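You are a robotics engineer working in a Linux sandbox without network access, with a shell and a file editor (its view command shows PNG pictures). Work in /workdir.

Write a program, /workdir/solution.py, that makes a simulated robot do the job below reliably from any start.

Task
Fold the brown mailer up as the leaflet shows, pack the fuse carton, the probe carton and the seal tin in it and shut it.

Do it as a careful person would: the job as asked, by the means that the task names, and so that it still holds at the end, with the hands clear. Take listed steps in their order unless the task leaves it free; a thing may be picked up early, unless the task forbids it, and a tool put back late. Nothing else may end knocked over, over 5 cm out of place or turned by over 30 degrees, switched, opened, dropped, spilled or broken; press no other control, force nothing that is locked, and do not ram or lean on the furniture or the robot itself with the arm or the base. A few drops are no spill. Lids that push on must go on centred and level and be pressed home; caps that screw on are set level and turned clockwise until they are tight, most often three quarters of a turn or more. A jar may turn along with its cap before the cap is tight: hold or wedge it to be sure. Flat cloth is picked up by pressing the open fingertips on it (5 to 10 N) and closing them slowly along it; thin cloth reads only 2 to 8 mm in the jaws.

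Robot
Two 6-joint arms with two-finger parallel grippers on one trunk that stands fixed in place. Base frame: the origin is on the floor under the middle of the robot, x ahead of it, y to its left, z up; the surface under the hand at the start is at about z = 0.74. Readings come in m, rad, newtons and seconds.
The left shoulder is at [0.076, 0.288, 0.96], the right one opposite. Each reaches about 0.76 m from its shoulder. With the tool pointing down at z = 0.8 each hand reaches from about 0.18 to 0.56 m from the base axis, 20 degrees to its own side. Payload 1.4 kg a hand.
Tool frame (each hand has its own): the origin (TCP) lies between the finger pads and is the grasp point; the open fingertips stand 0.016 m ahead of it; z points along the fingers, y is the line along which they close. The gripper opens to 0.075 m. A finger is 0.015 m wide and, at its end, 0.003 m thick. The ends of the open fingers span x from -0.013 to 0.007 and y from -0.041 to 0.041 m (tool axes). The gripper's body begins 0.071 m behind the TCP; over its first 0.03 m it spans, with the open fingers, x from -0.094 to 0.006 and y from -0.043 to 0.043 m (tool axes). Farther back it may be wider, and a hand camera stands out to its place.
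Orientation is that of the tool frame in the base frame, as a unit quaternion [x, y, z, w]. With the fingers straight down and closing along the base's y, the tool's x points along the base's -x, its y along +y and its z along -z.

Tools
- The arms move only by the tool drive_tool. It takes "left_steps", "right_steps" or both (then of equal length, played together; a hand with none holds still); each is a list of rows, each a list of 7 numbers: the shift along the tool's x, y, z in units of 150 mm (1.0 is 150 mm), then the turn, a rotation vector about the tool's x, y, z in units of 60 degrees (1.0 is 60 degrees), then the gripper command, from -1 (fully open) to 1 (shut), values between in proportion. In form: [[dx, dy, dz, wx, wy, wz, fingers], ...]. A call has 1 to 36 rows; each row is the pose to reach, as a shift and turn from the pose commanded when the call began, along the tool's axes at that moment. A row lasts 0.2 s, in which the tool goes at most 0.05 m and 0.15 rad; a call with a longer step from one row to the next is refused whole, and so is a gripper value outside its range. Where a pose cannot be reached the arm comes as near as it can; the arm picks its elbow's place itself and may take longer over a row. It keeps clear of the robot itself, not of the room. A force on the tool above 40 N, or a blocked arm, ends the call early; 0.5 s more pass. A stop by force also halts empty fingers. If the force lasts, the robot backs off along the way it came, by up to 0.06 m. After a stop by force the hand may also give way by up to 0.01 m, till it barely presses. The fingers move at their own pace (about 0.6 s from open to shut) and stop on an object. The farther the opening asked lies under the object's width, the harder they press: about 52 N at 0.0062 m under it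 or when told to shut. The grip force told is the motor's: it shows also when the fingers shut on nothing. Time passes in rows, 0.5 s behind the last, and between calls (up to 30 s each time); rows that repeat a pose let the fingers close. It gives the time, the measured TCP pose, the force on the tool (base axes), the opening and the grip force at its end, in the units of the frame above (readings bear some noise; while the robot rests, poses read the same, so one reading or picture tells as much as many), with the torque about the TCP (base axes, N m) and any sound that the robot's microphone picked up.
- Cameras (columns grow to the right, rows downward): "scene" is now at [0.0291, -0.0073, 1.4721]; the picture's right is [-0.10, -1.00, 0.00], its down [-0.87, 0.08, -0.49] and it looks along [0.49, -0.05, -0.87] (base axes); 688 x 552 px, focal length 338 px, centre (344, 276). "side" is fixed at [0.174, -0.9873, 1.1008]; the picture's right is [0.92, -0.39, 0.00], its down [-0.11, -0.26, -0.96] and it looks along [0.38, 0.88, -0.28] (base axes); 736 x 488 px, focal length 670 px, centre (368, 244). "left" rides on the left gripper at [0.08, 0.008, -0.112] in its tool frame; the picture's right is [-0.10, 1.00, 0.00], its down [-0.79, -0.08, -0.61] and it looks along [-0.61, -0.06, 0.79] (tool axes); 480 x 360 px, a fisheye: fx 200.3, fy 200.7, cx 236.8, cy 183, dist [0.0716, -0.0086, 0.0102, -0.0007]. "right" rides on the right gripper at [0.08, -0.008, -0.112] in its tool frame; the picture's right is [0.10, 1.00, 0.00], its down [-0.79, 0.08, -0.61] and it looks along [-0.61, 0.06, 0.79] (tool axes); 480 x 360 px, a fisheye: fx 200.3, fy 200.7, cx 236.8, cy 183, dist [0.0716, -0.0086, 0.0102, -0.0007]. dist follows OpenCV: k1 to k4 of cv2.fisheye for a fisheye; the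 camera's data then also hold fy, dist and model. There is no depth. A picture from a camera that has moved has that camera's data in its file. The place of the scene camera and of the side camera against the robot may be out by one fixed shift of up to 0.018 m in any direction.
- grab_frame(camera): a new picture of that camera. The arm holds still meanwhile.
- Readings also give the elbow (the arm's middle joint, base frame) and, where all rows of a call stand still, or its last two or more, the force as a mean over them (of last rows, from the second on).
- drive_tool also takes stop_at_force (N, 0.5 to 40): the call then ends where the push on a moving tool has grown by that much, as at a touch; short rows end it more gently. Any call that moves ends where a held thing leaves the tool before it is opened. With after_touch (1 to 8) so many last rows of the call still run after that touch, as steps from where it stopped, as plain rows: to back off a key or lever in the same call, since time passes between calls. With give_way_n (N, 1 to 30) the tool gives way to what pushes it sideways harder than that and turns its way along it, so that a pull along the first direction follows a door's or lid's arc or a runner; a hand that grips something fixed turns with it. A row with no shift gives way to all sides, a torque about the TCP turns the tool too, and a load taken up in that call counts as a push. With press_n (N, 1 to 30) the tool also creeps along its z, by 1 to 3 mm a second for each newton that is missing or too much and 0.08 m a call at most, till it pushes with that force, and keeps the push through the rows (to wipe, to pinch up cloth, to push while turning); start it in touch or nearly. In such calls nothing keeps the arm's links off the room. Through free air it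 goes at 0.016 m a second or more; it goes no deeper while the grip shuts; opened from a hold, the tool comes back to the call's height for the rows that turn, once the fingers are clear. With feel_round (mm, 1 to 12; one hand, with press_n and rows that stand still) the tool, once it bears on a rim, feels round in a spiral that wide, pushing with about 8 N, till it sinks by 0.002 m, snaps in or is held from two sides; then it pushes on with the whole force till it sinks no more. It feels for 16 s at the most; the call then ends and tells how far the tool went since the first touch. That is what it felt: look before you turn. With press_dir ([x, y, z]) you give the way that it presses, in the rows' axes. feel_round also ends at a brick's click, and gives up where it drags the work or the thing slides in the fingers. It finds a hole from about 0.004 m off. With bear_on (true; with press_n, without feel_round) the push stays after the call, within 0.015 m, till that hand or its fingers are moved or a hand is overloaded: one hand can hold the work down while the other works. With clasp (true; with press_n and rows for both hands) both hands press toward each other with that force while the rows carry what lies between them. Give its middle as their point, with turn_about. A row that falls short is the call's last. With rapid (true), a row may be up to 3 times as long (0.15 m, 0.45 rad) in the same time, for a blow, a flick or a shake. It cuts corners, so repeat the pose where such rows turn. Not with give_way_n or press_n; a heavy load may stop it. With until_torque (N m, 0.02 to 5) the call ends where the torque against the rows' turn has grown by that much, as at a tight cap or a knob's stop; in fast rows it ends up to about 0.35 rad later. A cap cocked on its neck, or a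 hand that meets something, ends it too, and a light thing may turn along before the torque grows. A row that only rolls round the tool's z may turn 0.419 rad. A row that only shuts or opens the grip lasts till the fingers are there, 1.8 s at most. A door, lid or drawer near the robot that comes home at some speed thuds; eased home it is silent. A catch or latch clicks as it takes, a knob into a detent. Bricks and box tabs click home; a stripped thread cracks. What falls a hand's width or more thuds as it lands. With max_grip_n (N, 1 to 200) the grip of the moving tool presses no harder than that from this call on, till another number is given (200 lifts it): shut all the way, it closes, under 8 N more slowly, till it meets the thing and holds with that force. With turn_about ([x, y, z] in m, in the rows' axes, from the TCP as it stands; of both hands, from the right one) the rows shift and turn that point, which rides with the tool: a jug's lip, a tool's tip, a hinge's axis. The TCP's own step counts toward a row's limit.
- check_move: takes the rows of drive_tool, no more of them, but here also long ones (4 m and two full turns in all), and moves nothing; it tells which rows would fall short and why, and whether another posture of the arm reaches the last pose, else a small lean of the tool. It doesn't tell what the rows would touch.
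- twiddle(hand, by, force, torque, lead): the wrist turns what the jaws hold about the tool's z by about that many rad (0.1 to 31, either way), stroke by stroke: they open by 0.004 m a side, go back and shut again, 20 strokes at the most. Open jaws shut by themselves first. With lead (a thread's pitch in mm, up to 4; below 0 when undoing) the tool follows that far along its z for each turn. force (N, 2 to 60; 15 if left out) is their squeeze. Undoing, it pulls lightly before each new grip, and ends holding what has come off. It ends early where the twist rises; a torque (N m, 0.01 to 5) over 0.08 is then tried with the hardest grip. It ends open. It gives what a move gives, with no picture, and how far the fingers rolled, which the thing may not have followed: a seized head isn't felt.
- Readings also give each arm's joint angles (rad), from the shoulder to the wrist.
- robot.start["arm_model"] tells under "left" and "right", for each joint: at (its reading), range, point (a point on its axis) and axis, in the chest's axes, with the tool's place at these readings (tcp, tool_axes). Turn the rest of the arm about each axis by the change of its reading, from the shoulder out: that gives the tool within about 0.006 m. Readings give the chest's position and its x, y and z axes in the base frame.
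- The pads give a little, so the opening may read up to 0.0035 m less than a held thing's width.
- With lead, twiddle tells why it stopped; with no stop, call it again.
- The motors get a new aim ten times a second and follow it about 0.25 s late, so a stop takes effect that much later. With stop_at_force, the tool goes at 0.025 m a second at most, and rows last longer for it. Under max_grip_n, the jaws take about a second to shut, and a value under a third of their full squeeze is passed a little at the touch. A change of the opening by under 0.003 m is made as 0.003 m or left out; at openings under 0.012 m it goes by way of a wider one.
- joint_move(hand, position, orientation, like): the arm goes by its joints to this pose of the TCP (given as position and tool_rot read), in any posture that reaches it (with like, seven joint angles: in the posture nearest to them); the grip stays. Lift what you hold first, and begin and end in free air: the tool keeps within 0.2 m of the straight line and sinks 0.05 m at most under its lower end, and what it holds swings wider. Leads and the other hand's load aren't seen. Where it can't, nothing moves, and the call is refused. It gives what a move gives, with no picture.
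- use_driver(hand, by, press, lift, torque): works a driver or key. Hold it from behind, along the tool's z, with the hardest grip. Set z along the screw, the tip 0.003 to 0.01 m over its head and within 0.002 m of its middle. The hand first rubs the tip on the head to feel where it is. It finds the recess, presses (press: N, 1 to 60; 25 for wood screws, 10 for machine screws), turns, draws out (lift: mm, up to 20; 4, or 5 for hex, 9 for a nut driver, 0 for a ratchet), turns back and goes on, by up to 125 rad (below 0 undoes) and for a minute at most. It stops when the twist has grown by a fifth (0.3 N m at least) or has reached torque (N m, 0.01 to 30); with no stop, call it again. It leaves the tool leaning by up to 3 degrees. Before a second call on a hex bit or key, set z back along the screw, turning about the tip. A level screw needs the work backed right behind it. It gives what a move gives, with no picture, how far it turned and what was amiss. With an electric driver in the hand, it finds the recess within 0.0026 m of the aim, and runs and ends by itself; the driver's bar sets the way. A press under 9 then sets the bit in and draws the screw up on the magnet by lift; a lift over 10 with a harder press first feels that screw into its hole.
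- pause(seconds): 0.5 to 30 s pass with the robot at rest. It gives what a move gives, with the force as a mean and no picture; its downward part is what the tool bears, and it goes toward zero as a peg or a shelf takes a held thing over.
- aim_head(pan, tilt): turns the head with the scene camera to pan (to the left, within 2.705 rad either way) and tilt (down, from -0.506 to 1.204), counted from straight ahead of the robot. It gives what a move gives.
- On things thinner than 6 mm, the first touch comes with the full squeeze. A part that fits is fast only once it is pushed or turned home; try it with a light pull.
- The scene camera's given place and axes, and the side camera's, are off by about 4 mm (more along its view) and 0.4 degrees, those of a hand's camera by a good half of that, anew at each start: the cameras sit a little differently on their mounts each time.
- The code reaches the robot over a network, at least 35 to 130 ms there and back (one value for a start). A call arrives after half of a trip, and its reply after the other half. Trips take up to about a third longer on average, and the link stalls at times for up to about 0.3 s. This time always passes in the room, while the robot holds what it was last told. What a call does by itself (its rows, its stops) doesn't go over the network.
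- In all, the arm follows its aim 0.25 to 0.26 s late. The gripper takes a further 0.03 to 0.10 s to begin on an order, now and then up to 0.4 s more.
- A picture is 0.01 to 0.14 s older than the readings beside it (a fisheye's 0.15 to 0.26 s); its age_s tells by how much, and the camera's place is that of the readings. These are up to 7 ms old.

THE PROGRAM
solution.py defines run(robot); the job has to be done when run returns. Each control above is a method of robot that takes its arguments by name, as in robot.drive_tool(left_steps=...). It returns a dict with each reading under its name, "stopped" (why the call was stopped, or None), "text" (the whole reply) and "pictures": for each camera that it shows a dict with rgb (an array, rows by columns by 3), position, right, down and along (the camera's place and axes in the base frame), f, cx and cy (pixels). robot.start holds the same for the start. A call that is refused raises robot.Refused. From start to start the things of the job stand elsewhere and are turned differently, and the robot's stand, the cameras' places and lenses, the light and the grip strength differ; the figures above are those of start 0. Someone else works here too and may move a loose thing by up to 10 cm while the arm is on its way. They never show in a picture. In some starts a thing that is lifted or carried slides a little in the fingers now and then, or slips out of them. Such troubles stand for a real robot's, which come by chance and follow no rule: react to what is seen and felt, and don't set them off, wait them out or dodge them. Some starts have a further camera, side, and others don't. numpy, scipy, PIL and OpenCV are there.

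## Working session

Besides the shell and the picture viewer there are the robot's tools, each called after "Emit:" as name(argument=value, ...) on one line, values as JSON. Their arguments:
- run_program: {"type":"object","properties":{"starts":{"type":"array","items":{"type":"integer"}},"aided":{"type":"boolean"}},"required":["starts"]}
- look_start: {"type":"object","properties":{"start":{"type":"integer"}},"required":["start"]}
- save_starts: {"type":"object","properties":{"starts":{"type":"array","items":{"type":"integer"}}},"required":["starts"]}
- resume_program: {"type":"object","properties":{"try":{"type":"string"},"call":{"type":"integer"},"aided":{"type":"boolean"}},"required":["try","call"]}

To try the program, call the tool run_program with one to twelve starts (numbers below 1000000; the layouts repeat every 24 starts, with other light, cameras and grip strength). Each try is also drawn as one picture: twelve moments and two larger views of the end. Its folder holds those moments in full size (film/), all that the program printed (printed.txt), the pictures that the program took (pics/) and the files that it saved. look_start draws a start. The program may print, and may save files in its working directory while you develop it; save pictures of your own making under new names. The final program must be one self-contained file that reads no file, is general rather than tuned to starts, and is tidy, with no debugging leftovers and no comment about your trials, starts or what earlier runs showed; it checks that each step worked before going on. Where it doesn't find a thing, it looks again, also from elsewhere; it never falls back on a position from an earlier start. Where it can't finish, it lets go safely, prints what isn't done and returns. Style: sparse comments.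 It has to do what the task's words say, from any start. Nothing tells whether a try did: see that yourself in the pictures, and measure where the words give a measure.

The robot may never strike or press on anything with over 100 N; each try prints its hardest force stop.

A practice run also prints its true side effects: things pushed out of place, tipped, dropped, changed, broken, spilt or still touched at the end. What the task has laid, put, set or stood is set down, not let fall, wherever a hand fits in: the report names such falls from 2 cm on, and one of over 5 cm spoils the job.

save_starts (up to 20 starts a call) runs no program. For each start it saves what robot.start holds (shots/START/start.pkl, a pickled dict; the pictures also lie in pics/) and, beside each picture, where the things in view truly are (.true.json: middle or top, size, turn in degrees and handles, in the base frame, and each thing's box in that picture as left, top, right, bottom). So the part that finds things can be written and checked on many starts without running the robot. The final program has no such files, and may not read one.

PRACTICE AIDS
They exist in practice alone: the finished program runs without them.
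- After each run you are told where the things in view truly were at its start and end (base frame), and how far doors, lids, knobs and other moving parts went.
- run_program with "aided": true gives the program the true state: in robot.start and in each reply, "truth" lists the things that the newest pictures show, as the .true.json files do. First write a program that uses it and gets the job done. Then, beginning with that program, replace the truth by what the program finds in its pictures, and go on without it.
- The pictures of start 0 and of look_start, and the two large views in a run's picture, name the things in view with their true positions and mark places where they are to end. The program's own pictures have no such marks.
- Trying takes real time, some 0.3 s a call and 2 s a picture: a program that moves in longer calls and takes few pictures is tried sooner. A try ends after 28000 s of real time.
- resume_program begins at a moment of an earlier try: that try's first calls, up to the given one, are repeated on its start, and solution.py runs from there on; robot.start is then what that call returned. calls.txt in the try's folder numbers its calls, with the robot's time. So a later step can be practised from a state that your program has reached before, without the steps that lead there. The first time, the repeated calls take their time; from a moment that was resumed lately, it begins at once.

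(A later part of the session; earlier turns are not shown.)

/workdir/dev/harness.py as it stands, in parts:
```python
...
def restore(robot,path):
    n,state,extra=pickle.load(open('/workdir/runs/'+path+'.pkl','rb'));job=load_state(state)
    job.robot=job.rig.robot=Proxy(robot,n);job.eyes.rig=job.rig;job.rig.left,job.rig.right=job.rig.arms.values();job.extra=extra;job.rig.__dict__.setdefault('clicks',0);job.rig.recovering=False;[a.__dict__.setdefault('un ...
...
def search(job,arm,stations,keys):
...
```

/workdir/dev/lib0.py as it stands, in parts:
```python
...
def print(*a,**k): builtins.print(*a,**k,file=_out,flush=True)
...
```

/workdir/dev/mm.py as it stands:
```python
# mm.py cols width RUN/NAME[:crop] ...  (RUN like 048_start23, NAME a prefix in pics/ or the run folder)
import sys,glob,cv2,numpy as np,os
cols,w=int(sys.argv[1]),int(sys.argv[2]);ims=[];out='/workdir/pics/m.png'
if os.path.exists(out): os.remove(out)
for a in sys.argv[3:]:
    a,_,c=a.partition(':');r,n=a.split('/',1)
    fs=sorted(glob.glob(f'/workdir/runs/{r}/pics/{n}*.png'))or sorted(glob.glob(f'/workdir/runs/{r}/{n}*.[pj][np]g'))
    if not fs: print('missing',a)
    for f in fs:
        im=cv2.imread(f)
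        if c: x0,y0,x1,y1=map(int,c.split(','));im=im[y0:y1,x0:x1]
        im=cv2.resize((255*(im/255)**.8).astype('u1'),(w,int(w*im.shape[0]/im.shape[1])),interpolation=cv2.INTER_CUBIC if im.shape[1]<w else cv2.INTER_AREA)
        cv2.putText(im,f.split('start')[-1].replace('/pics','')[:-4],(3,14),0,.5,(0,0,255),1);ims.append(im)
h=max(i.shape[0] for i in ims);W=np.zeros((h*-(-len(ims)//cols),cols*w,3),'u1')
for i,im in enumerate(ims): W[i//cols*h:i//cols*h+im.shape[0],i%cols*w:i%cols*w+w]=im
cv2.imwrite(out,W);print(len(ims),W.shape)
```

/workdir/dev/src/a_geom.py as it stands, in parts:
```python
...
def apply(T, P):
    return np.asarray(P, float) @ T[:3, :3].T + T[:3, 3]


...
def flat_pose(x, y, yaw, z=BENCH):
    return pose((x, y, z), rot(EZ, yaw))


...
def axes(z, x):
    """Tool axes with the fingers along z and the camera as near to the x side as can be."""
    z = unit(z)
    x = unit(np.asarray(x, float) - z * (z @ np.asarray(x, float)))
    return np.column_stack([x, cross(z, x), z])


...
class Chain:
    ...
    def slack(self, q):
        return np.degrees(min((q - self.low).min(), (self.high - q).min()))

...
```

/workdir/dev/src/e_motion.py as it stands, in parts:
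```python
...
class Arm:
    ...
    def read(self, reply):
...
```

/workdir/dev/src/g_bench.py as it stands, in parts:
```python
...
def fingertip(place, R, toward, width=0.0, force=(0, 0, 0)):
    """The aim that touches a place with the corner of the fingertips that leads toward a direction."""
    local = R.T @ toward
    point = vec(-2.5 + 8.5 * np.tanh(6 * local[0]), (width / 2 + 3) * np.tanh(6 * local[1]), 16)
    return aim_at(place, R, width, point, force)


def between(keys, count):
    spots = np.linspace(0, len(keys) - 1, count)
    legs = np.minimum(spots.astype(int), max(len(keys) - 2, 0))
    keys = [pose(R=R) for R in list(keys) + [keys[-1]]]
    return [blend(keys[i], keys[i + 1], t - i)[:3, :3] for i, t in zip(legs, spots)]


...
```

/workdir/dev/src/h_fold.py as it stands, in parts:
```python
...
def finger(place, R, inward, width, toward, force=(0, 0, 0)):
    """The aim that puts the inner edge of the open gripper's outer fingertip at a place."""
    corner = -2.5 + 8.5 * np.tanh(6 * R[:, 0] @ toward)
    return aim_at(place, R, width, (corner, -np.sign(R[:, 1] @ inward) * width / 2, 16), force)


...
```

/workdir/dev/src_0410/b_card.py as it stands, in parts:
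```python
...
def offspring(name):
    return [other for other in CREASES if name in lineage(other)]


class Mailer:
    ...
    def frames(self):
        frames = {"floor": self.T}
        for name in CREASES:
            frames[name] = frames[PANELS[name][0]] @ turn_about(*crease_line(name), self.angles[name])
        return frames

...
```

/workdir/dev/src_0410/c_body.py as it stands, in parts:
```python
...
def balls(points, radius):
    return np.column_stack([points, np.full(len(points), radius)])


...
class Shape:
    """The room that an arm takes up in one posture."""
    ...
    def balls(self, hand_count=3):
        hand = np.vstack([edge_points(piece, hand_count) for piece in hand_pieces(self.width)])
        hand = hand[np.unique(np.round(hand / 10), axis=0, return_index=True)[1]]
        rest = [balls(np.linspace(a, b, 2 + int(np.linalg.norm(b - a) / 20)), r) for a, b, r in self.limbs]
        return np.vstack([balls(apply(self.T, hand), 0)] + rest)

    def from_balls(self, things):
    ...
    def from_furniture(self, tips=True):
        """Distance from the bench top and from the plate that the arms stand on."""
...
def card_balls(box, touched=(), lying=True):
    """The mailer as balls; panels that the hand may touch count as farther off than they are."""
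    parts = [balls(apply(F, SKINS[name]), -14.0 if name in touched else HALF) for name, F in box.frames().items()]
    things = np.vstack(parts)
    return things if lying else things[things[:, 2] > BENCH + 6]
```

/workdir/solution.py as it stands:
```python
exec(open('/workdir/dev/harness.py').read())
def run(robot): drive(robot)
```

```bash
cd /workdir; cat > dev/sec.py <<'E'
# sec.py RUN 'from regex' NLINES : compact log excerpt (right side angles or left)
import sys,re
L=open(f'/workdir/runs/{sys.argv[1]}/out.txt').read().split('\n');i=next(k for k,l in enumerate(L) if re.search(sys.argv[2],l));keep=sys.argv[4] if len(sys.argv)>4 else '+'
out=[]
for l in L[i:i+int(sys.argv[3])]:
    if 'stroke' in l and 'bend 0 ' in l: continue
    m=re.match(r'\[(\d+)\] (.*?) box (\[.*?\]) (\S+) (\S+) (.*)',l)
    if m:
        a=dict(x.split('=') for x in m[6].split());g=lambda k:a.get(k,'.')
        s=f" | box {m[3]} {m[4]} t{m[5]} o/t/i {g('outer'+keep)}/{g('top'+keep)}/{g('inner'+keep)} ears {g('front_ear'+keep)},{g('back_ear'+keep)} f/b {g('front')},{g('back')}"
        out[-1]+=s;continue
    l=re.sub(r'felt \[.*?\] ','',l);l=re.sub(r'(-?\d+)\.\d*(?=[ \]])',r'\1',l) if ' at [' in l else l;l=re.sub(r'\[ +','[',re.sub(' +',' ',l))
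    out.append(l[:210])
print('\n'.join(out))
E
for s in 20 9; do echo "## $s"; python3 dev/sec.py 052_start$s 'lift the right side' 34; done
```

```text
## 20
[333] -- lift the right side
[335] fit m=0.99 s=1.00 n=393 [441.1 2. 740. ] -89.0 | true [446, 2, 741] -89.0 outer+=50~0(48) inner+=14~1(5)
[340] fit m=0.99 s=1.00 n=357 [441.5 3.4 740. ] -89.3 | true [446, 2, 741] -89.0 
[342] on ears l at [-103 -6 74] off [0 1 2] push [0 0 -8] w 75.0 | box [446, 2, 742] -89.0 t0 o/t/i 48/10/5 ears .,. f/b 65,74
[344] ears held l at [-103 0 62] off [0 2 4] push [1 0 -13] w 24.1 | box [446, 2, 741] -89.0 t0 o/t/i ./10/5 ears .,. f/b 83,82
[348] top loaded r at [86 -12 82] off [1 -4 -5] push [-5 0 -5] w 0.0 | box [446, 2, 741] -89.0 t0 o/t/i 92/29/12 ears 111,106 f/b .,.
[350] top broken r at [78 -8 72] off [0 -0 12] push [-5 6 -18] w 0.0 | box [446, 2, 741] -89.0 t0 o/t/i 92/77/15 ears 113,106 f/b .,.
[354] fit m=0.98 s=0.96 n=420 [442.2 1.4 740. ] -89.0 | true [446, 2, 741] -89.0 front=91~1(84) outer+=51~0(52) top+=51~1(42) inner+=-1~2(5)
[357] half r at [48 -10 77] off [3 -2 -4] push [-1 0 -2] w 74.8 | box [446, 2, 741] -89.0 t0 o/t/i 89/72/14 ears 89,91 f/b .,.
[359] more r at [64 -6 35] off [-1 1 3] push [-0 0 -3] w 32.8 | box [446, 2, 741] -89.0 t0 o/t/i 89/77/73 ears 89,90 f/b 84,.
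 ![361] stopped in row 4 (right hand): the held thing left the tool; the commanded pose is now the measured one
[364] rolled r at [84 -5 33] off [-6 2 3] push [0 0 -0] w 12.9 | box [446, 4, 742] -89.0 t0 o/t/i 90/69/108 ears 90,90 f/b 83,.
[367] astride r at [85 -20 75] off [-5 1 3] push [1 0 -1] w 26.9 | box [447, 4, 741] -88.0 t0 o/t/i 89/66/97 ears 89,89 f/b .,84
[369] shut r at [91 -20 72 ] off [-4 1 0 ] push [0 0 -4] w 8.4 | box [447, 5, 741] -88.0 t0 o/t/i 90/68/112 ears 90,90 f/b .,84
[371] pressed r at [91 -22 69] off [-4 -0 -2] push [0 0 -25] w 8.4 | box [447, 5, 741] -88.0 t0 o/t/i 90/69/112 ears 90,90 f/b .,84
[373] eased r at [91 -21 72] off [-4 1 0] push [0 0 -6] w 8.4 | box [447, 5, 741] -88.0 t0 o/t/i 90/69/111 ears 90,90 f/b .,84
[375] shut r at [90 -20 72] off [-5 1 0] push [0 0 -12] w 8.4 | box [447, 6, 741] -88.0 t0 o/t/i 90/70/110 ears 90,90 f/b .,84
[377] pressed r at [91 -22 70] off [-4 -0 -1] push [0 0 -25] w 8.4 | box [447, 6, 741] -88.0 t0 o/t/i 90/70/110 ears 90,90 f/b .,84
[379] eased r at [91 -20 72] off [-4 1 0] push [0 -0 -5] w 8.4 | box [447, 6, 742] -88.0 t0 o/t/i 90/70/110 ears 90,90 f/b .,84
[381] shut r at [91 -21 71] off [-4 0 -0] push [0 0 -19] w 8.4
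## 9
[409] -- lift the right side
[411] fit m=0.93 s=0.94 n=367 [436.9 4.4 739.9] -89.2 | true [445, 8, 741] -89.0 outer+=50~1(49) inner+=15~2(5)
[416] fit m=0.94 s=0.94 n=332 [436.5 8. 739.9] -89.7 | true [445, 8, 741] -89.0 
[418] on ears l at [-101 -3 73] off [0 2 1] push [0 0 -7] w 72.6 | box [445, 8, 742] -89.0 t0 o/t/i 49/9/5 ears .,. f/b 68,74
[420] ears held l at [-102 0 63] off [-1 1 4] push [1 0 -13] w 24.3 | box [446, 8, 741] -89.0 t0 o/t/i ./9/5 ears .,. f/b 83,82
[424] top loaded r at [87 -15 79] off [2 -7 -7] push [-6 1 -6] w 0.0 | box [446, 8, 741] -89.0 t0 o/t/i 93/30/11 ears 111,109 f/b .,.
[426] top broken r at [76 1 73] off [-1 9 13] push [-3 2 -13] w 0.0 | box [453, 15, 741] -85.0 t0 o/t/i 92/80/10 ears 115,109 f/b 84,.
[430] fit m=0.91 s=0.84 n=382 [446.8 11.6 739.9] -84.5 | true [453, 15, 741] -85.0 front=90~1(84) outer+=51~0(52) top+=50~1(43) inner+=7~2(5)
[433] half r at [50 -11 70] off [5 -3 -5] push [-0 -0 -1] w 72.6 | box [453, 15, 741] -85.0 t0 o/t/i 90/77/16 ears 90,91 f/b .,.
[435] more r at [67 -8 33] off [0 -0 2] push [-0 0 -3] w 32.3 | box [453, 15, 741] -84.0 t0 o/t/i 89/85/66 ears 89,89 f/b 85,.
 ![437] stopped in row 4 (right hand): the held thing left the tool; the commanded pose is now the measured one
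[440] rolled r at [82 -5 33] off [-8 2 3] push [1 0 -0] w 12.9 | box [455, 19, 742] -83.0 t0 o/t/i 90/70/107 ears 90,90 f/b 86,.
[443] astride r at [84 -21 74 ] off [-6 0 2 ] push [1 -0 0 ] w 27.0 | box [455, 19, 741] -83.0 t0 o/t/i 89/70/92 ears 89,89 f/b .,86
[445] shut r at [90 -22 69] off [-4 -0 -2] push [1 -0 -2] w 8.4 | box [455, 20, 742] -83.0 t0 o/t/i 90/68/112 ears 90,90 f/b .,87
[447] pressed r at [89 -23 67] off [-6 -1 -4] push [1 -0 -24] w 8.4 | box [455, 19, 741] -83.0 t0 o/t/i 90/69/111 ears 90,90 f/b .,87
[449] eased r at [90 -22 69] off [-4 -0 -2] push [1 -0 -4] w 8.4 | box [455, 19, 742] -83.0 t0 o/t/i 90/69/111 ears 90,90 f/b .,87
[451] shut r at [88 -21 69] off [-6 0 -2] push [1 -0 -10] w 8.4 | box [455, 21, 741] -83.0 t0 o/t/i 90/69/111 ears 90,90 f/b .,87
[453] pressed r at [88 -23 68] off [-6 -1 -3] push [1 -0 -24] w 8.4 | box [455, 21, 741] -83.0 t0 o/t/i 90/70/110 ears 90,90 f/b .,87
[455] eased r at [90 -22 69] off [-5 0 -2] push [1 -1 -4] w 8.4 | box [455, 21, 741] -83.0 t0 o/t/i 90/70/110 ears 90,90 f/b .,87
[457] shut r at [89 -23 68 ] off [-6 -1 -4 ] push [1 -1 -17] w 8.4
```

```bash
cd /workdir; for s in 16 23 7 8 2; do echo "## $s"; python3 dev/sec.py 052_start$s 'lift the right side' 26; done
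```

```text
## 16
[422] -- lift the right side
[424] fit m=0.99 s=1.00 n=470 [439.7 2.1 739.9] -88.9 | true [441, 10, 741] -88.0 outer+=49~0(48) inner+=16~1(5)
[429] fit m=0.99 s=1.00 n=392 [440.5 3.8 739.9] -89.1 | true [441, 10, 741] -88.0 
[431] on ears l at [-100 -2 76] off [3 5 4] push [0 0 -8] w 74.9 | box [441, 10, 742] -88.0 t0 o/t/i 48/11/5 ears .,. f/b 66,72
[433] ears held l at [-101 3 65 ] off [1 5 6] push [1 0 -14 ] w 24.3 | box [441, 10, 741] -88.0 t0 o/t/i ./11/5 ears .,. f/b 84,83
[437] top loaded r at [86 -15 79] off [1 -7 -7] push [-6 1 -6] w 0.0 | box [441, 10, 741] -88.0 t0 o/t/i 92/35/11 ears 107,106 f/b .,.
[439] top broken r at [82 -14 70] off [4 -6 10] push [-6 6 -19] w 0.0 | box [441, 10, 741] -88.0 t0 o/t/i 92/82/11 ears 106,106 f/b .,.
[443] fit m=0.98 s=0.97 n=440 [441. 2.2 739.9] -88.7 | true [442, 10, 741] -88.0 outer+=50~0(51) top+=52~1(44) inner+=12~3(5)
[446] half r at [51 -8 65] off [6 -0 -4] push [-1 0 -3] w 72.0 | box [442, 10, 741] -88.0 t0 o/t/i 89/84/15 ears 90,90 f/b .,.
[448] more r at [68 -5 36] off [-0 2 5] push [-0 0 -3] w 31.0 | box [442, 10, 741] -88.0 t0 o/t/i 89/86/62 ears 90,90 f/b 84,.
[450] rolled r at [83 -4 36] off [-7 3 6] push [1 -0 1] w 16.0 | box [442, 10, 742] -88.0 t1 o/t/i 91/77/91 ears 92,92 f/b 84,.
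[453] astride r at [88 -22 75] off [-2 -0 3] push [0 1 -1] w 27.0 | box [443, 10, 741] -87.0 t0 o/t/i 89/82/81 ears 89,89 f/b .,84
[455] shut r at [94 -22 73] off [-0 -0 1] push [0 -0 -4] w 8.6 | box [443, 12, 741] -87.0 t0 o/t/i 90/68/112 ears 90,90 f/b .,84
[457] pressed r at [93 -25 68] off [-2 -3 -3] push [1 -0 -25] w 8.6 | box [443, 12, 741] -87.0 t0 o/t/i 90/69/111 ears 90,90 f/b .,84
[459] eased r at [94 -22 72] off [-1 -0 0] push [0 -0 -6] w 8.6 | box [443, 12, 741] -87.0 t0 o/t/i 90/69/111 ears 90,90 f/b .,84
## 23
[422] -- lift the right side
[424] fit m=0.98 s=0.97 n=429 [443.6 5.8 740. ] -88.8 | true [446, 2, 741] -90.0 outer+=48~0(48) inner+=16~0(5)
[429] fit m=0.96 s=0.97 n=347 [444. 5.8 740. ] -88.7 | true [446, 2, 741] -90.0 
[431] on ears l at [-103 -4 77 ] off [2 1 4] push [0 -0 -8] w 73.0 | box [446, 2, 742] -90.0 t0 o/t/i 48/10/5 ears .,. f/b 67,73
[433] ears held l at [-106 0 64] off [-0 1 6] push [2 0 -14] w 24.2 | box [445, 2, 741] -90.0 t0 o/t/i ./10/5 ears .,. f/b 85,83
[437] top loaded r at [86 -14 80] off [1 -6 -6] push [-4 -0 -3] w 0.0 | box [445, 2, 741] -90.0 t0 o/t/i 91/32/13 ears 101,98 f/b .,.
[439] top broken r at [72 -18 49] off [-6 -10 -10] push [2 -1 -3] w 0.0 | box [445, 2, 741] -90.0 t0 o/t/i 88/84/51 ears 89,89 f/b 85,.
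[443] fit m=0.93 s=0.93 n=387 [442.9 5.1 740. ] -88.8 | true [446, 2, 741] -90.0 outer+=50~0(50) top+=52~1(46) inner+=19~2(26)
[446] half r at [47 -9 61] off [2 -1 -2] push [-0 0 -2] w 68.8 | box [446, 2, 741] -90.0 t0 o/t/i 84/67/42 ears 89,100 f/b 86,.
[448] more r at [69 -7 33] off [-1 0 3] push [-0 0 -2] w 30.0 | box [446, 2, 741] -90.0 t0 o/t/i 89/93/58 ears 89,90 f/b 86,.
[450] rolled r at [81 -6 36] off [-9 1 5] push [1 0 1] w 17.6 | box [446, 2, 743] -89.0 t1 o/t/i 90/82/84 ears 93,92 f/b 86,.
[453] astride r at [88 -22 75] off [-3 -0 3] push [0 1 -1] w 26.8 | box [448, 1, 741] -89.0 t0 o/t/i 89/88/74 ears 89,89 f/b .,85
[455] shut r at [94 -21 75] off [-1 0 3] push [-0 0 -6] w 8.4 | box [448, 3, 741] -88.0 t0 o/t/i 90/69/111 ears 90,90 f/b .,86
[457] pressed r at [95 -23 71] off [-0 -1 -0] push [-0 0 -28] w 8.4 | box [448, 3, 741] -88.0 t0 o/t/i 90/69/111 ears 90,90 f/b .,86
[459] eased r at [93 -21 75 ] off [-1 0 3 ] push [-0 0 -9 ] w 8.4 | box [448, 3, 741] -88.0 t0 o/t/i 90/69/111 ears 90,90 f/b .,86
## 7
[417] -- lift the right side
[419] fit m=0.97 s=0.96 n=424 [440.5 5.7 740. ] -89.2 | true [441, 0, 741] -90.0 outer+=49~0(48) inner+=17~1(6)
[424] fit m=0.96 s=0.96 n=386 [441. 6.7 740. ] -89.4 | true [441, 0, 741] -90.0 
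[426] on ears l at [-101 -9 76] off [3 -0 4] push [-0 0 -8] w 75.0 | box [441, 0, 742] -90.0 t0 o/t/i 48/12/6 ears .,. f/b 63,74
[428] ears held l at [-105 1 63] off [-0 3 5 ] push [1 0 -13] w 24.0 | box [441, 0, 741] -90.0 t0 o/t/i ./12/6 ears .,. f/b 84,82
[432] top loaded r at [85 -13 81 ] off [0 -5 -6] push [-4 -0 -5] w 0.0 | box [441, 0, 741] -90.0 t0 o/t/i 92/40/12 ears 109,104 f/b .,.
[434] top broken r at [70 -18 46] off [-7 -10 -13 ] push [2 -1 -1] w 0.0 | box [441, 0, 741] -90.0 t0 o/t/i 88/73/66 ears 89,89 f/b 84,.
[438] fit m=0.94 s=0.92 n=441 [441.5 4.2 739.9] -89.1 | true [441, -1, 741] -90.0 outer+=51~0(51) top+=52~1(38) inner+=18~1(32)
[441] half r at [48 -11 59] off [4 -3 -5] push [0 -0 -1] w 69.0 | box [441, -1, 741] -90.0 t0 o/t/i 84/59/54 ears 88,93 f/b 84,.
[443] more r at [70 -8 30] off [-0 -0 0] push [-0 0 -2] w 30.5 | box [441, -1, 741] -90.0 t0 o/t/i 89/76/79 ears 89,89 f/b 84,.
[445] rolled r at [87 -7 31] off [-3 1 1 ] push [0 -0 0] w 11.8 | box [441, 0, 742] -89.0 t0 o/t/i 90/69/109 ears 90,91 f/b 85,.
[448] astride r at [88 -21 73] off [-2 0 1] push [0 0 -0] w 26.7 | box [443, -1, 741] -89.0 t0 o/t/i 89/67/97 ears 89,89 f/b .,83
[450] shut r at [95 -22 71] off [-0 -0 -0] push [0 -0 -3] w 8.5 | box [443, 0, 741] -89.0 t0 o/t/i 90/68/112 ears 90,90 f/b .,83
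[452] pressed r at [96 -24 69] off [0 -2 -2] push [0 -0 -25] w 8.5 | box [443, 0, 741] -89.0 t0 o/t/i 90/68/112 ears 90,90 f/b .,83
[454] eased r at [94 -22 72] off [-0 0 0] push [0 -0 -6 ] w 8.5 | box [443, 0, 741] -89.0 t0 o/t/i 90/68/112 ears 90,90 f/b .,83
## 8
[382] -- lift the right side
[384] fit m=0.99 s=1.00 n=390 [441.2 2.4 739.9] -88.8 | true [434, 3, 741] -89.0 outer+=50~1(48) inner+=13~2(4)
[389] fit m=0.99 s=1.00 n=359 [441.8 2.8 739.9] -89.0 | true [435, 2, 741] -89.0 
[391] on ears l at [-103 -5 78] off [1 2 6] push [0 0 -8] w 72.6 | box [435, 2, 742] -89.0 t0 o/t/i 48/11/4 ears .,. f/b 65,75
[393] ears held l at [-104 2 65] off [1 4 6] push [1 0 -14] w 23.4 | box [435, 2, 741] -89.0 t0 o/t/i ./11/4 ears .,. f/b 85,86
 stroke right room 13 bend 37 [(162, 59, -90), (150, 52, -90), (119, 37, -90)]
[397] top loaded r at [86 -15 80] off [1 -7 -7] push [-5 0 -6] w 0.0 | box [435, 2, 741] -89.0 t0 o/t/i 90/41/11 ears 92,92 f/b .,.
[399] top broken r at [69 -23 40] off [-7 -15 -19] push [2 -2 -1] w 0.0 | box [435, 2, 741] -89.0 t0 o/t/i 90/98/44 ears 90,90 f/b 86,.
[403] fit m=0.99 s=1.00 n=295 [443.4 1.3 739.9] -88.7 | true [435, 2, 741] -89.0 outer+=51~1(51) top+=52~1(54) inner+=23~2(22)
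[406] half r at [47 -8 62] off [1 -0 2 ] push [-1 1 -4] w 67.0 | box [435, 2, 741] -89.0 t0 o/t/i 84/74/33 ears 114,89 f/b .,.
[408] more r at [69 -7 32] off [-2 0 3] push [-0 0 -2] w 29.8 | box [436, 2, 741] -89.0 t0 o/t/i 90/99/52 ears 90,90 f/b 89,.
[410] rolled r at [80 -5 38] off [-10 2 7] push [1 0 0] w 18.2 | box [437, 3, 744] -89.0 t2 o/t/i 90/84/81 ears 90,90 f/b 89,.
[413] astride r at [87 -22 73] off [-3 0 1] push [1 -0 0] w 27.4 | box [438, 3, 741] -88.0 t0 o/t/i 89/95/68 ears 90,90 f/b .,88
[415] shut r at [93 -20 74 ] off [-2 1 2 ] push [0 -0 -4] w 8.5 | box [439, 5, 741] -88.0 t0 o/t/i 90/72/108 ears 90,90 f/b .,88
[417] pressed r at [96 -21 70] off [0 0 -1] push [0 -1 -26 ] w 8.3 | box [439, 5, 741] -88.0 t0 o/t/i 90/73/107 ears 90,90 f/b .,88
[419] eased r at [93 -20 73] off [-2 2 1] push [0 -1 -7] w 8.3
## 2
[359] -- lift the right side
[361] fit m=0.99 s=0.98 n=434 [439.7 3.4 739.9] -89.3 | true [448, -5, 741] -90.0 outer+=49~0(48) inner+=14~1(5)
[366] fit m=0.98 s=0.97 n=377 [439.8 4.3 739.9] -89.3 | true [448, -5, 741] -90.0 
[368] on ears l at [-103 -6 74] off [0 0 3] push [0 0 -8] w 72.5 | box [448, -5, 742] -90.0 t0 o/t/i 48/9/5 ears .,. f/b 67,75
[370] ears held l at [-104 -0 62] off [-0 0 4] push [1 0 -13] w 23.4 | box [448, -5, 741] -90.0 t0 o/t/i ./9/5 ears .,. f/b 84,83
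[374] top loaded r at [92 -16 75] off [7 -8 -12] push [-6 0 -4] w 0.0 | box [448, -3, 741] -91.0 t0 o/t/i 92/15/6 ears 108,106 f/b .,.
[376] top broken r at [76 2 77] off [-0 10 17] push [-4 3 -15] w 0.0 | box [455, 19, 741] -85.0 t0 o/t/i 90/15/5 ears 95,93 f/b .,85
[380] fit m=0.69 s=0.81 n=449 [447.1 27. 739.9] -84.5 | true [454, 19, 741] -86.0 outer+=37~1(nan) top+=52~1(9) inner+=10~2(5)
[383] half r at [52 -10 64] off [8 -2 -6] push [-0 -0 -2] w 71.3 | box [454, 19, 741] -86.0 t0 o/t/i 90/89/13 ears 90,90 f/b .,86
[385] more r at [67 -7 36] off [-1 0 5] push [-0 0 -3] w 31.4 | box [455, 20, 741] -85.0 t0 o/t/i 89/97/52 ears 90,89 f/b 90,86
[387] rolled r at [79 -6 36] off [-11 1 6] push [2 -0 2] w 19.0 | box [455, 20, 743] -85.0 t1 o/t/i 90/88/76 ears 90,90 f/b 90,86
[390] astride r at [87 -21 76] off [-4 0 4] push [1 0 -0] w 27.2 | box [456, 20, 741] -85.0 t0 o/t/i 89/97/65 ears 90,90 f/b 90,86
[392] shut r at [92 -19 76] off [-2 2 4] push [0 -0 -4] w 8.5 | box [458, 23, 741] -84.0 t0 o/t/i 90/72/108 ears 90,90 f/b 89,87
[394] pressed r at [91 -22 71] off [-4 -0 -0] push [1 -1 -25] w 8.5 | box [458, 23, 741] -84.0 t0 o/t/i 90/73/107 ears 90,90 f/b 90,87
[396] eased r at [91 -19 75] off [-3 2 3] push [0 -1 -7] w 8.5 | box [458, 23, 742] -84.0 t0 o/t/i 90/73/107 ears 90,90 f/b 90,87
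```

```bash
cd /workdir; for s in 0 17 23; do echo "## 049 $s"; python3 dev/sec.py 049_start$s 'lift the right side' 40 | grep "on ears\|ears held\|rolled\|pressed\|click" | cut -c1-190; done;  for s in 8 2 4 11; do echo "## 052 $s"; python3 dev/sec.py 052_start$s 'lift the right side' 50 | grep "on ears\|ears held\|rolled\|pressed\|click" | cut -c1-190; done
```

```text
## 049 0
[363] on ears l at [-104 0 71] off [-1 0 0] push [0 -0 -7] w 68.3 | box [446, -4, 741] -90.0 t0 o/t/i 48/8/6 ears .,. f/b 75,72
[365] ears held l at [-103 -0 60] off [-1 1 2] push [0 -0 -12] w 23.8 | box [445, -4, 741] -90.0 t0 o/t/i ./8/6 ears .,. f/b 85,85
[382] rolled r at [81 -7 37] off [-9 0 6] push [1 0 0] w 15.6 | box [447, -2, 745] -89.0 t2 o/t/i 90/75/95 ears 90,90 f/b 87,.
[389] pressed r at [94 -24 69] off [-1 -2 -2] push [0 0 -26] w 8.5 | box [449, -1, 741] -89.0 t0 o/t/i 90/73/107 ears 90,90 f/b .,88
 ![393] heard: click, click
[395] pressed r at [94 -25 67] off [-0 -3 -4] push [0 -0 -25] w 8.5 | box [449, -1, 741] -89.0 t0 o/t/i 90/89/92 ears 90,90 f/b .,88
## 049 17
[410] on ears l at [-106 2 72] off [-1 1 2] push [0 -0 -7] w 65.1 | box [434, 1, 741] -91.0 t0 o/t/i 48/10/4 ears .,. f/b 77,74
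[412] ears held l at [-105 1 63] off [-0 2 4] push [1 -0 -13] w 24.2 | box [434, 1, 741] -91.0 t0 o/t/i ./10/4 ears .,. f/b 85,85
[429] rolled r at [82 -6 32] off [-8 1 2 ] push [1 -0 2] w 14.7 | box [438, 4, 743] -89.0 t1 o/t/i 90/72/100 ears 90,90 f/b 88,.
[436] pressed r at [91 -23 70] off [-3 -1 -1] push [1 -0 -25] w 8.4 | box [438, 5, 741] -90.0 t0 o/t/i 90/74/106 ears 90,90 f/b .,87
 ![440] heard: click, click
[442] pressed r at [92 -24 69] off [-3 -2 -2] push [1 -0 -25] w 8.6 | box [438, 5, 741] -90.0 t0 o/t/i 90/84/96 ears 90,90 f/b .,87
## 049 23
[429] on ears l at [-106 2 74] off [1 1 4] push [-0 -0 -8 ] w 70.0 | box [441, -5, 741] -92.0 t0 o/t/i 48/9/5 ears .,. f/b 77,72
[431] ears held l at [-107 1 63] off [-0 1 5] push [1 -0 -13] w 25.4 | box [441, -5, 741] -92.0 t0 o/t/i ./9/5 ears .,. f/b 86,88
[448] rolled r at [81 -3 37] off [-9 4 7] push [1 -0 1] w 18.8 | box [441, -5, 743] -91.0 t1 o/t/i 90/92/71 ears 90,90 f/b 86,.
[455] pressed r at [95 -23 70] off [-0 -1 -1] push [0 -0 -27] w 8.4 | box [444, -4, 741] -90.0 t0 o/t/i 90/74/106 ears 90,90 f/b .,88
 ![459] heard: click, click
[461] pressed r at [95 -25 67] off [0 -3 -4] push [0 -0 -24] w 8.4 | box [443, -5, 741] -91.0 t0 o/t/i 90/90/90 ears 90,90 f/b .,88
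## 052 8
[391] on ears l at [-103 -5 78] off [1 2 6] push [0 0 -8] w 72.6 | box [435, 2, 742] -89.0 t0 o/t/i 48/11/4 ears .,. f/b 65,75
[393] ears held l at [-104 2 65] off [1 4 6] push [1 0 -14] w 23.4 | box [435, 2, 741] -89.0 t0 o/t/i ./11/4 ears .,. f/b 85,86
[410] rolled r at [80 -5 38] off [-10 2 7] push [1 0 0] w 18.2 | box [437, 3, 744] -89.0 t2 o/t/i 90/84/81 ears 90,90 f/b 89,.
[417] pressed r at [96 -21 70] off [0 0 -1] push [0 -1 -26 ] w 8.3 | box [439, 5, 741] -88.0 t0 o/t/i 90/73/107 ears 90,90 f/b .,88
 ![421] heard: click, click
[423] pressed r at [96 -23 66] off [1 -1 -5] push [0 -1 -23] w 8.5 | box [439, 4, 741] -88.0 t0 o/t/i 90/89/92 ears 90,90 f/b .,88
## 052 2
[368] on ears l at [-103 -6 74] off [0 0 3] push [0 0 -8] w 72.5 | box [448, -5, 742] -90.0 t0 o/t/i 48/9/5 ears .,. f/b 67,75
[370] ears held l at [-104 -0 62] off [-0 0 4] push [1 0 -13] w 23.4 | box [448, -5, 741] -90.0 t0 o/t/i ./9/5 ears .,. f/b 84,83
[387] rolled r at [79 -6 36] off [-11 1 6] push [2 -0 2] w 19.0 | box [455, 20, 743] -85.0 t1 o/t/i 90/88/76 ears 90,90 f/b 90,86
[394] pressed r at [91 -22 71] off [-4 -0 -0] push [1 -1 -25] w 8.5 | box [458, 23, 741] -84.0 t0 o/t/i 90/73/107 ears 90,90 f/b 90,87
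 ![398] heard: click, click
[400] pressed r at [91 -24 69] off [-4 -2 -2] push [1 -0 -24] w 8.5 | box [458, 22, 742] -84.0 t0 o/t/i 90/91/90 ears 90,90 f/b 90,88
## 052 4
[378] on ears l at [-104 -4 74] off [-0 3 2] push [0 0 -8] w 72.5 | box [433, -2, 742] -91.0 t0 o/t/i ./10/7 ears .,. f/b 66,75
[380] ears held l at [-104 -0 63] off [0 1 4] push [1 0 -13] w 23.5 | box [433, -2, 741] -91.0 t0 o/t/i ./10/7 ears .,. f/b 84,85
[397] rolled r at [80 -3 39 ] off [-10 4 8] push [1 0 0] w 18.6 | box [439, 10, 743] -88.0 t1 o/t/i 90/87/78 ears 90,90 f/b 88,.
[404] pressed r at [93 -22 73] off [-1 -0 1] push [0 0 -28] w 8.5 | box [441, 13, 741] -87.0 t0 o/t/i 90/70/110 ears 90,90 f/b .,87
 ![408] heard: click, click
[410] pressed r at [93 -23 71] off [-2 -1 -0] push [0 0 -26] w 8.5 | box [441, 12, 742] -88.0 t0 o/t/i 90/90/90 ears 90,90 f/b .,87
## 052 11
[417] on ears l at [-103 -8 76] off [1 0 4] push [0 0 -9 ] w 74.9 | box [436, 6, 742] -90.0 t0 o/t/i 48/10/6 ears .,. f/b 61,74
[419] ears held l at [-104 0 64] off [0 2 5] push [1 0 -14] w 24.3 | box [436, 6, 741] -90.0 t0 o/t/i ./10/6 ears .,. f/b 84,82
[436] rolled r at [83 -3 38] off [-7 4 7] push [0 0 -0] w 14.8 | box [437, 7, 743] -89.0 t1 o/t/i 90/73/98 ears 92,92 f/b 85,.
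[443] pressed r at [92 -24 69] off [-3 -2 -2] push [0 0 -26] w 8.4 | box [438, 10, 741] -89.0 t0 o/t/i 90/68/112 ears 90,90 f/b .,83
[449] pressed r at [91 -24 69] off [-3 -2 -2] push [0 0 -25] w 8.4 | box [438, 11, 742] -89.0 t0 o/t/i 90/69/111 ears 90,90 f/b .,84
[455] pressed r at [92 -24 69] off [-3 -2 -2] push [0 0 -25] w 8.4 | box [438, 11, 741] -89.0 t0 o/t/i 90/69/111 ears 90,90 f/b .,84
[470] on ears l at [-103 2 67 ] off [2 -1 3 ] push [-0 0 -7] w 39.5 | box [438, 11, 741] -89.0 t0 o/t/i ././. ears 87,. f/b 69,82
[472] ears held l at [-104 -0 58] off [1 0 0] push [-0 -0 -12] w 23.9 | box [439, 10, 741] -90.0 t0 o/t/i ././. ears .,88 f/b 70,92
[480] rolled r at [46 12 66] off [-43 20 36] push [5 0 -2] w 35.3
```

```bash
cd /workdir; for r in 049_start0 049_start17 052_start20 052_start8 052_start11; do echo "## $r"; python3 dev/sec.py $r 'DONE 5' 9 | grep -v "fit m\|DONE" | cut -c1-200; done; grep -h "checkpoint \(6\|9\) " runs/052_start{20,9,16,23,7,11,18}/out.txt | tr '\n' ';'; echo; python3 dev/sec.py 052_start18 'DONE 8' 24 | cut -c1-200
```

```text
## 049_start0
 stroke right room 11 bend 26 [(100, 45, 0), (134, 50, -7), (164, 57, -14)]
[247] under r at [56 -131 3] off [-2 -14 -0] push [-0 9 -10] w 35.7 | box [435, -4, 741] -92.0 t0 o/t/i ././. ears .,-1 f/b 15,79
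[250] creased r at [64 -19 36] off [5 2 -2] push [-2 6 -7] w 35.7 | box [439, -3, 741] -90.0 t0 o/t/i ././. ears -6,-1 f/b 138,77
[254] -- fold the front wall
## 049_start17
[284] under r at [57 -117 4] off [-1 0 0] push [-0 0 -1 ] w 35.2 | box [433, 1, 741] -91.0 t0 o/t/i ././. ears .,-1 f/b 14,80
[287] creased r at [61 -21 36] off [2 0 -2] push [-0 5 -6] w 35.6 | box [433, 1, 741] -91.0 t0 o/t/i ././. ears -7,-1 f/b 138,80
[291] -- fold the front wall
== checkpoint 7 call 293 t=565
## 052_start20
[225] under r at [61 -118 4] off [-3 -1 0] push [0 2 -2] w 35.3 | box [443, 4, 741] -90.0 t0 o/t/i ././. ears .,-1 f/b 14,81
[228] creased r at [66 -34 42] off [1 -12 3] push [-5 9 -12] w 35.8 | box [444, 3, 741] -89.0 t0 o/t/i ././. ears .,-1 f/b 120,79
[232] -- fold the front wall
## 052_start8
[261] under r at [63 -116 4] off [-1 0 0] push [-0 0 -0] w 35.4 | box [431, 4, 741] -90.0 t0 o/t/i ././. ears .,-1 f/b 14,82
[264] creased r at [67 -32 45] off [2 -10 6] push [-8 11 -14] w 36.0 | box [432, 3, 741] -89.0 t0 o/t/i ././. ears .,-1 f/b 120,81
[268] -- fold the front wall
## 052_start11
[277] under r at [62 -120 3] off [-2 -3 -0] push [0 1 -1] w 35.7 | box [435, 7, 741] -90.0 t0 o/t/i ././. ears .,-1 f/b 10,79
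[280] creased r at [69 -34 46] off [4 -12 7] push [-7 9 -13] w 36.1 | box [435, 7, 741] -90.0 t0 o/t/i ././. ears .,-1 f/b 117,79
[284] -- fold the front wall
== checkpoint 6 call 217 t=412;== checkpoint 9 call 290 t=592;== checkpoint 6 call 267 t=499;== checkpoint 9 call 340 t=680;== checkpoint 6 call 270 t=496;== checkpoint 9 call 353 t=695;== checkpoint 6 call 306 t=582;== checkpoint 9 call 379 t=760;== checkpoint 6 call 301 t=584;== checkpoint 9 call 374 t=766;== checkpoint 6 call 269 t=486;== checkpoint 9 call 352 t=685;== checkpoint 6 call 278 t=533;== checkpoint 9 call 351 t=713;
== DONE 8 the left ears real 822
[357] fit m=0.71 s=1.00 n=382 [441.8 9.5 740. ] -89.6 | true [452, 10, 741] -89.0 
[364] pry in r at [239 -3 0] off [3 -3 0] push [-5 1 -4] w 46.4 | box [452, 10, 741] -89.0 t0 o/t/i ././. ears 86,83 f/b 63,73
[366] pry up r at [227 -3 47] off [7 -0 -1] push [-5 -1 -1] w 46.4 | box [452, 10, 741] -89.0 t0 o/t/i 5/15/15 ears 86,83 f/b 63,73
[370] -- start the right side
[372] fit m=1.00 s=1.00 n=411 [441.9 8.1 740. ] -89.6 | true [452, 10, 741] -89.0 inner+=-1~1(-1) outer+=1~0(0)
[377] pry in r at [238 -2 0] off [2 -2 -1] push [-4 0 -3] w 46.4 | box [452, 10, 741] -89.0 t0 o/t/i ././-1 ears 86,83 f/b 63,73
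[379] pry up r at [224 -2 48] off [7 -0 -1] push [-5 -0 -2 ] w 46.4 | box [452, 10, 741] -89.0 t0 o/t/i 4/17/15 ears 86,83 f/b 63,73
[383] -- start the right side
[385] fit m=1.00 s=1.00 n=413 [441.7 8.2 740. ] -89.6 | true [452, 10, 741] -89.0 inner+=-0~1(-1) outer+=1~0(0)
[390] pry in r at [238 -3 1] off [2 -3 -1] push [-4 0 -3] w 46.4 | box [452, 10, 741] -89.0 t0 o/t/i ./2/-1 ears 86,83 f/b 63,73
[392] pry up r at [224 -3 48] off [6 -0 -1] push [-5 -0 -2] w 46.4 | box [452, 10, 741] -89.0 t0 o/t/i 3/20/15 ears 86,83 f/b 63,73
[396] -- start the right side
[398] fit m=1.00 s=1.00 n=409 [441.8 7.8 740. ] -89.6 | true [452, 10, 741] -89.0 inner+=3~1(-0) outer+=1~0(0)
[403] pry in r at [237 -8 0] off [1 -8 -5] push [-4 0 -1] w 46.4 | box [452, 10, 741] -89.0 t0 o/t/i ./4/. ears 86,83 f/b 63,73
[405] pry up r at [222 -7 44] off [5 1 -0] push [-4 -0 -1] w 46.4
```

```bash
cd /workdir; ls runs/052_start20 | grep -v "^fit\|^cp" ; sed -n '226,229p' runs/052_start20/calls.txt | cut -c1-300; ls runs/052_start20/pics | sed -n '/^22[0-9]/p;/^23[0-3]/p' | tr '\n' ' '; ls runs/052_start20/film | tr '\n' ' '; python3 dev/sec.py 052_start20 'DONE 5' 9 | grep stroke; python3 dev/sec.py 049_start17 'DONE 5' 12 | grep stroke
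```

```text
calls.txt
film
film.png
out.txt
pics
printed.txt
solution.py
226 434.2 s grab_frame
227 435.2 s drive_tool
228 438.6 s drive_tool
229 438.6 s grab_frame
220_left.json 220_left.png 226_right.json 226_right.png 233_scene.json 233_scene.png 00_0s.png 01_71s.png 02_165s.png 03_277s.png 04_386s.png 05_503s.png 06_662s.png 07_755s.png 08_829s.png 09_879s.png 10_885s.png 11_887s.png 
```

```bash
cd /workdir; cat > /tmp/a.py <<'E'
import os;os.chdir('/tmp')
exec(open('/workdir/dev/harness.py').read())
print=builtins.print
print([s for s in range(24) if 'side' in start(s)['pictures']])
class R:
    start={};Refused=Exception
for run in('052_start20','049_start17'):
  for hold,st,sx,keys in(((21,25),(10,47,180),59,((100,45,0),(134,50,-7),(164,57,-14))),((18,22),(14,44,175),65,((99,42,0),(134,53,-10),(164,59,-15)))):
    j=restore(R(),run+'/cp_6');L,Rr=j.rig.left,j.rig.right
    a=fingertip(j.box.at(*hold,3),j.axes(1,st)[0],-EZ);SL=Shape(L.chain,L.chain.ik(a.T),0)
    out=[]
    for ang,k in((110,.75),(120,.85),(130,.93),(138,1)):
        box=j.box.but({'front':ang});F=box.frames()['front'];Rm=between(j.axes(1,*keys),101)[int(100*(ang-14)/124)]
        b=finger(apply(F,(sx,-116,0)),Rm,j.box.dir(0,1),36,F[:3,2]-EZ);S=Shape(Rr.chain,Rr.chain.ik(b.T),36)
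        cb={n:S.from_balls(balls(apply(G,SKINS[n]),1.5)) for n,G in box.frames().items()}
        out.append(f"{ang}: partner {S.from_balls(SL.balls()):.0f} furn {S.from_furniture(False):.0f} holder-wall {SL.from_balls(balls(apply(F,SKINS['front']),1.5)):.0f} "+' '.join(f'{n}={v:.0f}' for n,v in cb.items() if v<14))
    print(run,hold,*out,sep='\n   ')
E
python3 /tmp/a.py; cd /workdir; python3 dev/mm.py 2 700 052_start20/pics/226_right.png 049_start17/pics/285_right.png 2>&1 | tail -1; ls runs/049_start17/pics | grep "^28" | tr '\n' ' '
```

```text
[0, 1, 2, 3, 4, 5, 6, 7, 8, 9, 10, 11, 12, 13, 14, 15, 16, 17, 18, 19, 20, 21, 22, 23]
052_start20
   (21, 25)
   110: partner 16 furn 57 holder-wall 9 front=1
   120: partner 18 furn 46 holder-wall -1 front=1
   130: partner 20 furn 33 holder-wall 2 front=1
   138: partner 22 furn 22 holder-wall 5 front=1
052_start20
   (18, 22)
   110: partner 18 furn 50 holder-wall 1 front=2
   120: partner 19 furn 40 holder-wall -3 front=2 front_ear+=13
   130: partner 21 furn 28 holder-wall 4 front=2 front_ear+=12
   138: partner 23 furn 16 holder-wall 1 front=2 front_ear+=12 inner+=10
049_start17
   (21, 25)
   110: partner 16 furn 57 holder-wall 9 front=1
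   120: partner 18 furn 46 holder-wall -1 front=1
   130: partner 20 furn 33 holder-wall 2 front=1
   138: partner 22 furn 22 holder-wall 5 front=1
049_start17
   (18, 22)
   110: partner 18 furn 50 holder-wall 1 front=2
   120: partner 19 furn 40 holder-wall -3 front=2 front_ear+=13
   130: partner 21 furn 28 holder-wall 4 front=2 front_ear+=12
   138: partner 23 furn 16 holder-wall 1 front=2 front_ear+=12 inner+=10
ValueError: max() iterable argument is empty
283_right.json 283_right.png 
```

```bash
cd /workdir; cat > /tmp/a.py <<'E'
import os;os.chdir('/tmp')
exec(open('/workdir/dev/harness.py').read())
print=builtins.print
class R:
    start={};Refused=Exception
j=restore(R(),'052_start20/cp_6');L,Rr=j.rig.left,j.rig.right;base=j.box
POSES=[flat_pose(430,6,-91),flat_pose(446,-4,-89)];ANG=(14,45,75,105,115,125,138)
pre=[[base.but({'front':a},T=T) for a in ANG] for T in POSES]
CB=[[(card_balls(b,(),False),card_balls(b,offspring('front'),False)) for b in bs] for bs in pre]
def ev(p,bar=-99,verbose=False):
    m=99;rep=[]
    for bs,cb in zip(pre,CB):
        j.box=bs[0];a=fingertip(j.box.at(p[0],p[1],3),j.axes(1,p[2:5])[0],-EZ);q=L.chain.ik(a.T)
        if q is None: return -99
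        SL=Shape(L.chain,q,0);h=[3*L.chain.slack(q),SL.from_furniture(False),SL.from_balls(np.vstack([c[0] for c in cb[3:]]))];m=min(m,*h)
        if m<bar: return m
        pb=SL.balls(2);Rs=between(j.axes(1,p[6:9],p[9:12],p[12:15]),125);r=[]
        for ang,b,c in zip(ANG,bs,cb):
            F=b.frames()['front'];pl=apply(F,(p[5],-116,0));pl[2]=max(pl[2],BENCH+4);aim=finger(pl,Rs[ang-14],b.dir(0,1),36,F[:3,2]-EZ);q=Rr.chain.ik(aim.T)
            if q is None: return -99
            S=Shape(Rr.chain,q,36);r.append([3*Rr.chain.slack(q),S.from_furniture(False)-4,S.from_balls(c[1]),S.from_balls(pb)-10]);m=min(m,*r[-1])
            if m<bar: return m
        rep.append((np.round(h),np.min(r,0).round()))
    if verbose: print(rep)
    return m
seed=int(sys.argv[1]);rng=np.random.default_rng(seed)
p0=np.array([18,25,5,45,178,62,99,42,0,134,53,-10,164,59,-15.]);p=p0.copy();best=ev(p,verbose=True)
sc=np.array([6,4,5,4,8,4]+[6,4,8]*3,float);t0=time.time()
while time.time()-t0<100:
    t=p+sc*rng.standard_normal(15)*(rng.random(15)<.3)*rng.choice([1,.4]);t[0]=np.clip(t[0],0,45);t[1]=np.clip(t[1],0,30);t[5]=np.clip(t[5],45,70)
    v=ev(t,best)
    if v>best: best,p=v,t
print(round(best,1),p.round());ev(p.round(),verbose=True)
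E
for s in 1 2; do OMP_NUM_THREADS=1 python3 /tmp/a.py $s > /tmp/a$s.txt & done; wait; cat /tmp/a1.txt /tmp/a2.txt
```

```text
[(array([156.,  17., -15.]), array([71.,  7., 13., 15.])), (array([159.,  17., -13.]), array([74., 12., 13., 15.]))]
5.0 [ 13.  21.  10.  34. 167.  65.  91.  28.  17. 146.  68. -29. 153.  56. -55.]
[(array([149.,  49.,   4.]), array([49.,  7.,  8.,  7.])), (array([155.,  49.,   5.]), array([59.,  7.,  8.,  7.]))]
[(array([156.,  17., -15.]), array([71.,  7., 13., 15.])), (array([159.,  17., -13.]), array([74., 12., 13., 15.]))]
6.9 [  0.  26.  16.  31. 167.  69.  97.  35. -37. 130.  65. -46. 169.  69.  36.]
[(array([147.,  58.,   7.]), array([19., 12., 12.,  8.])), (array([153.,  58.,   7.]), array([26., 12., 12.,  8.]))]
```

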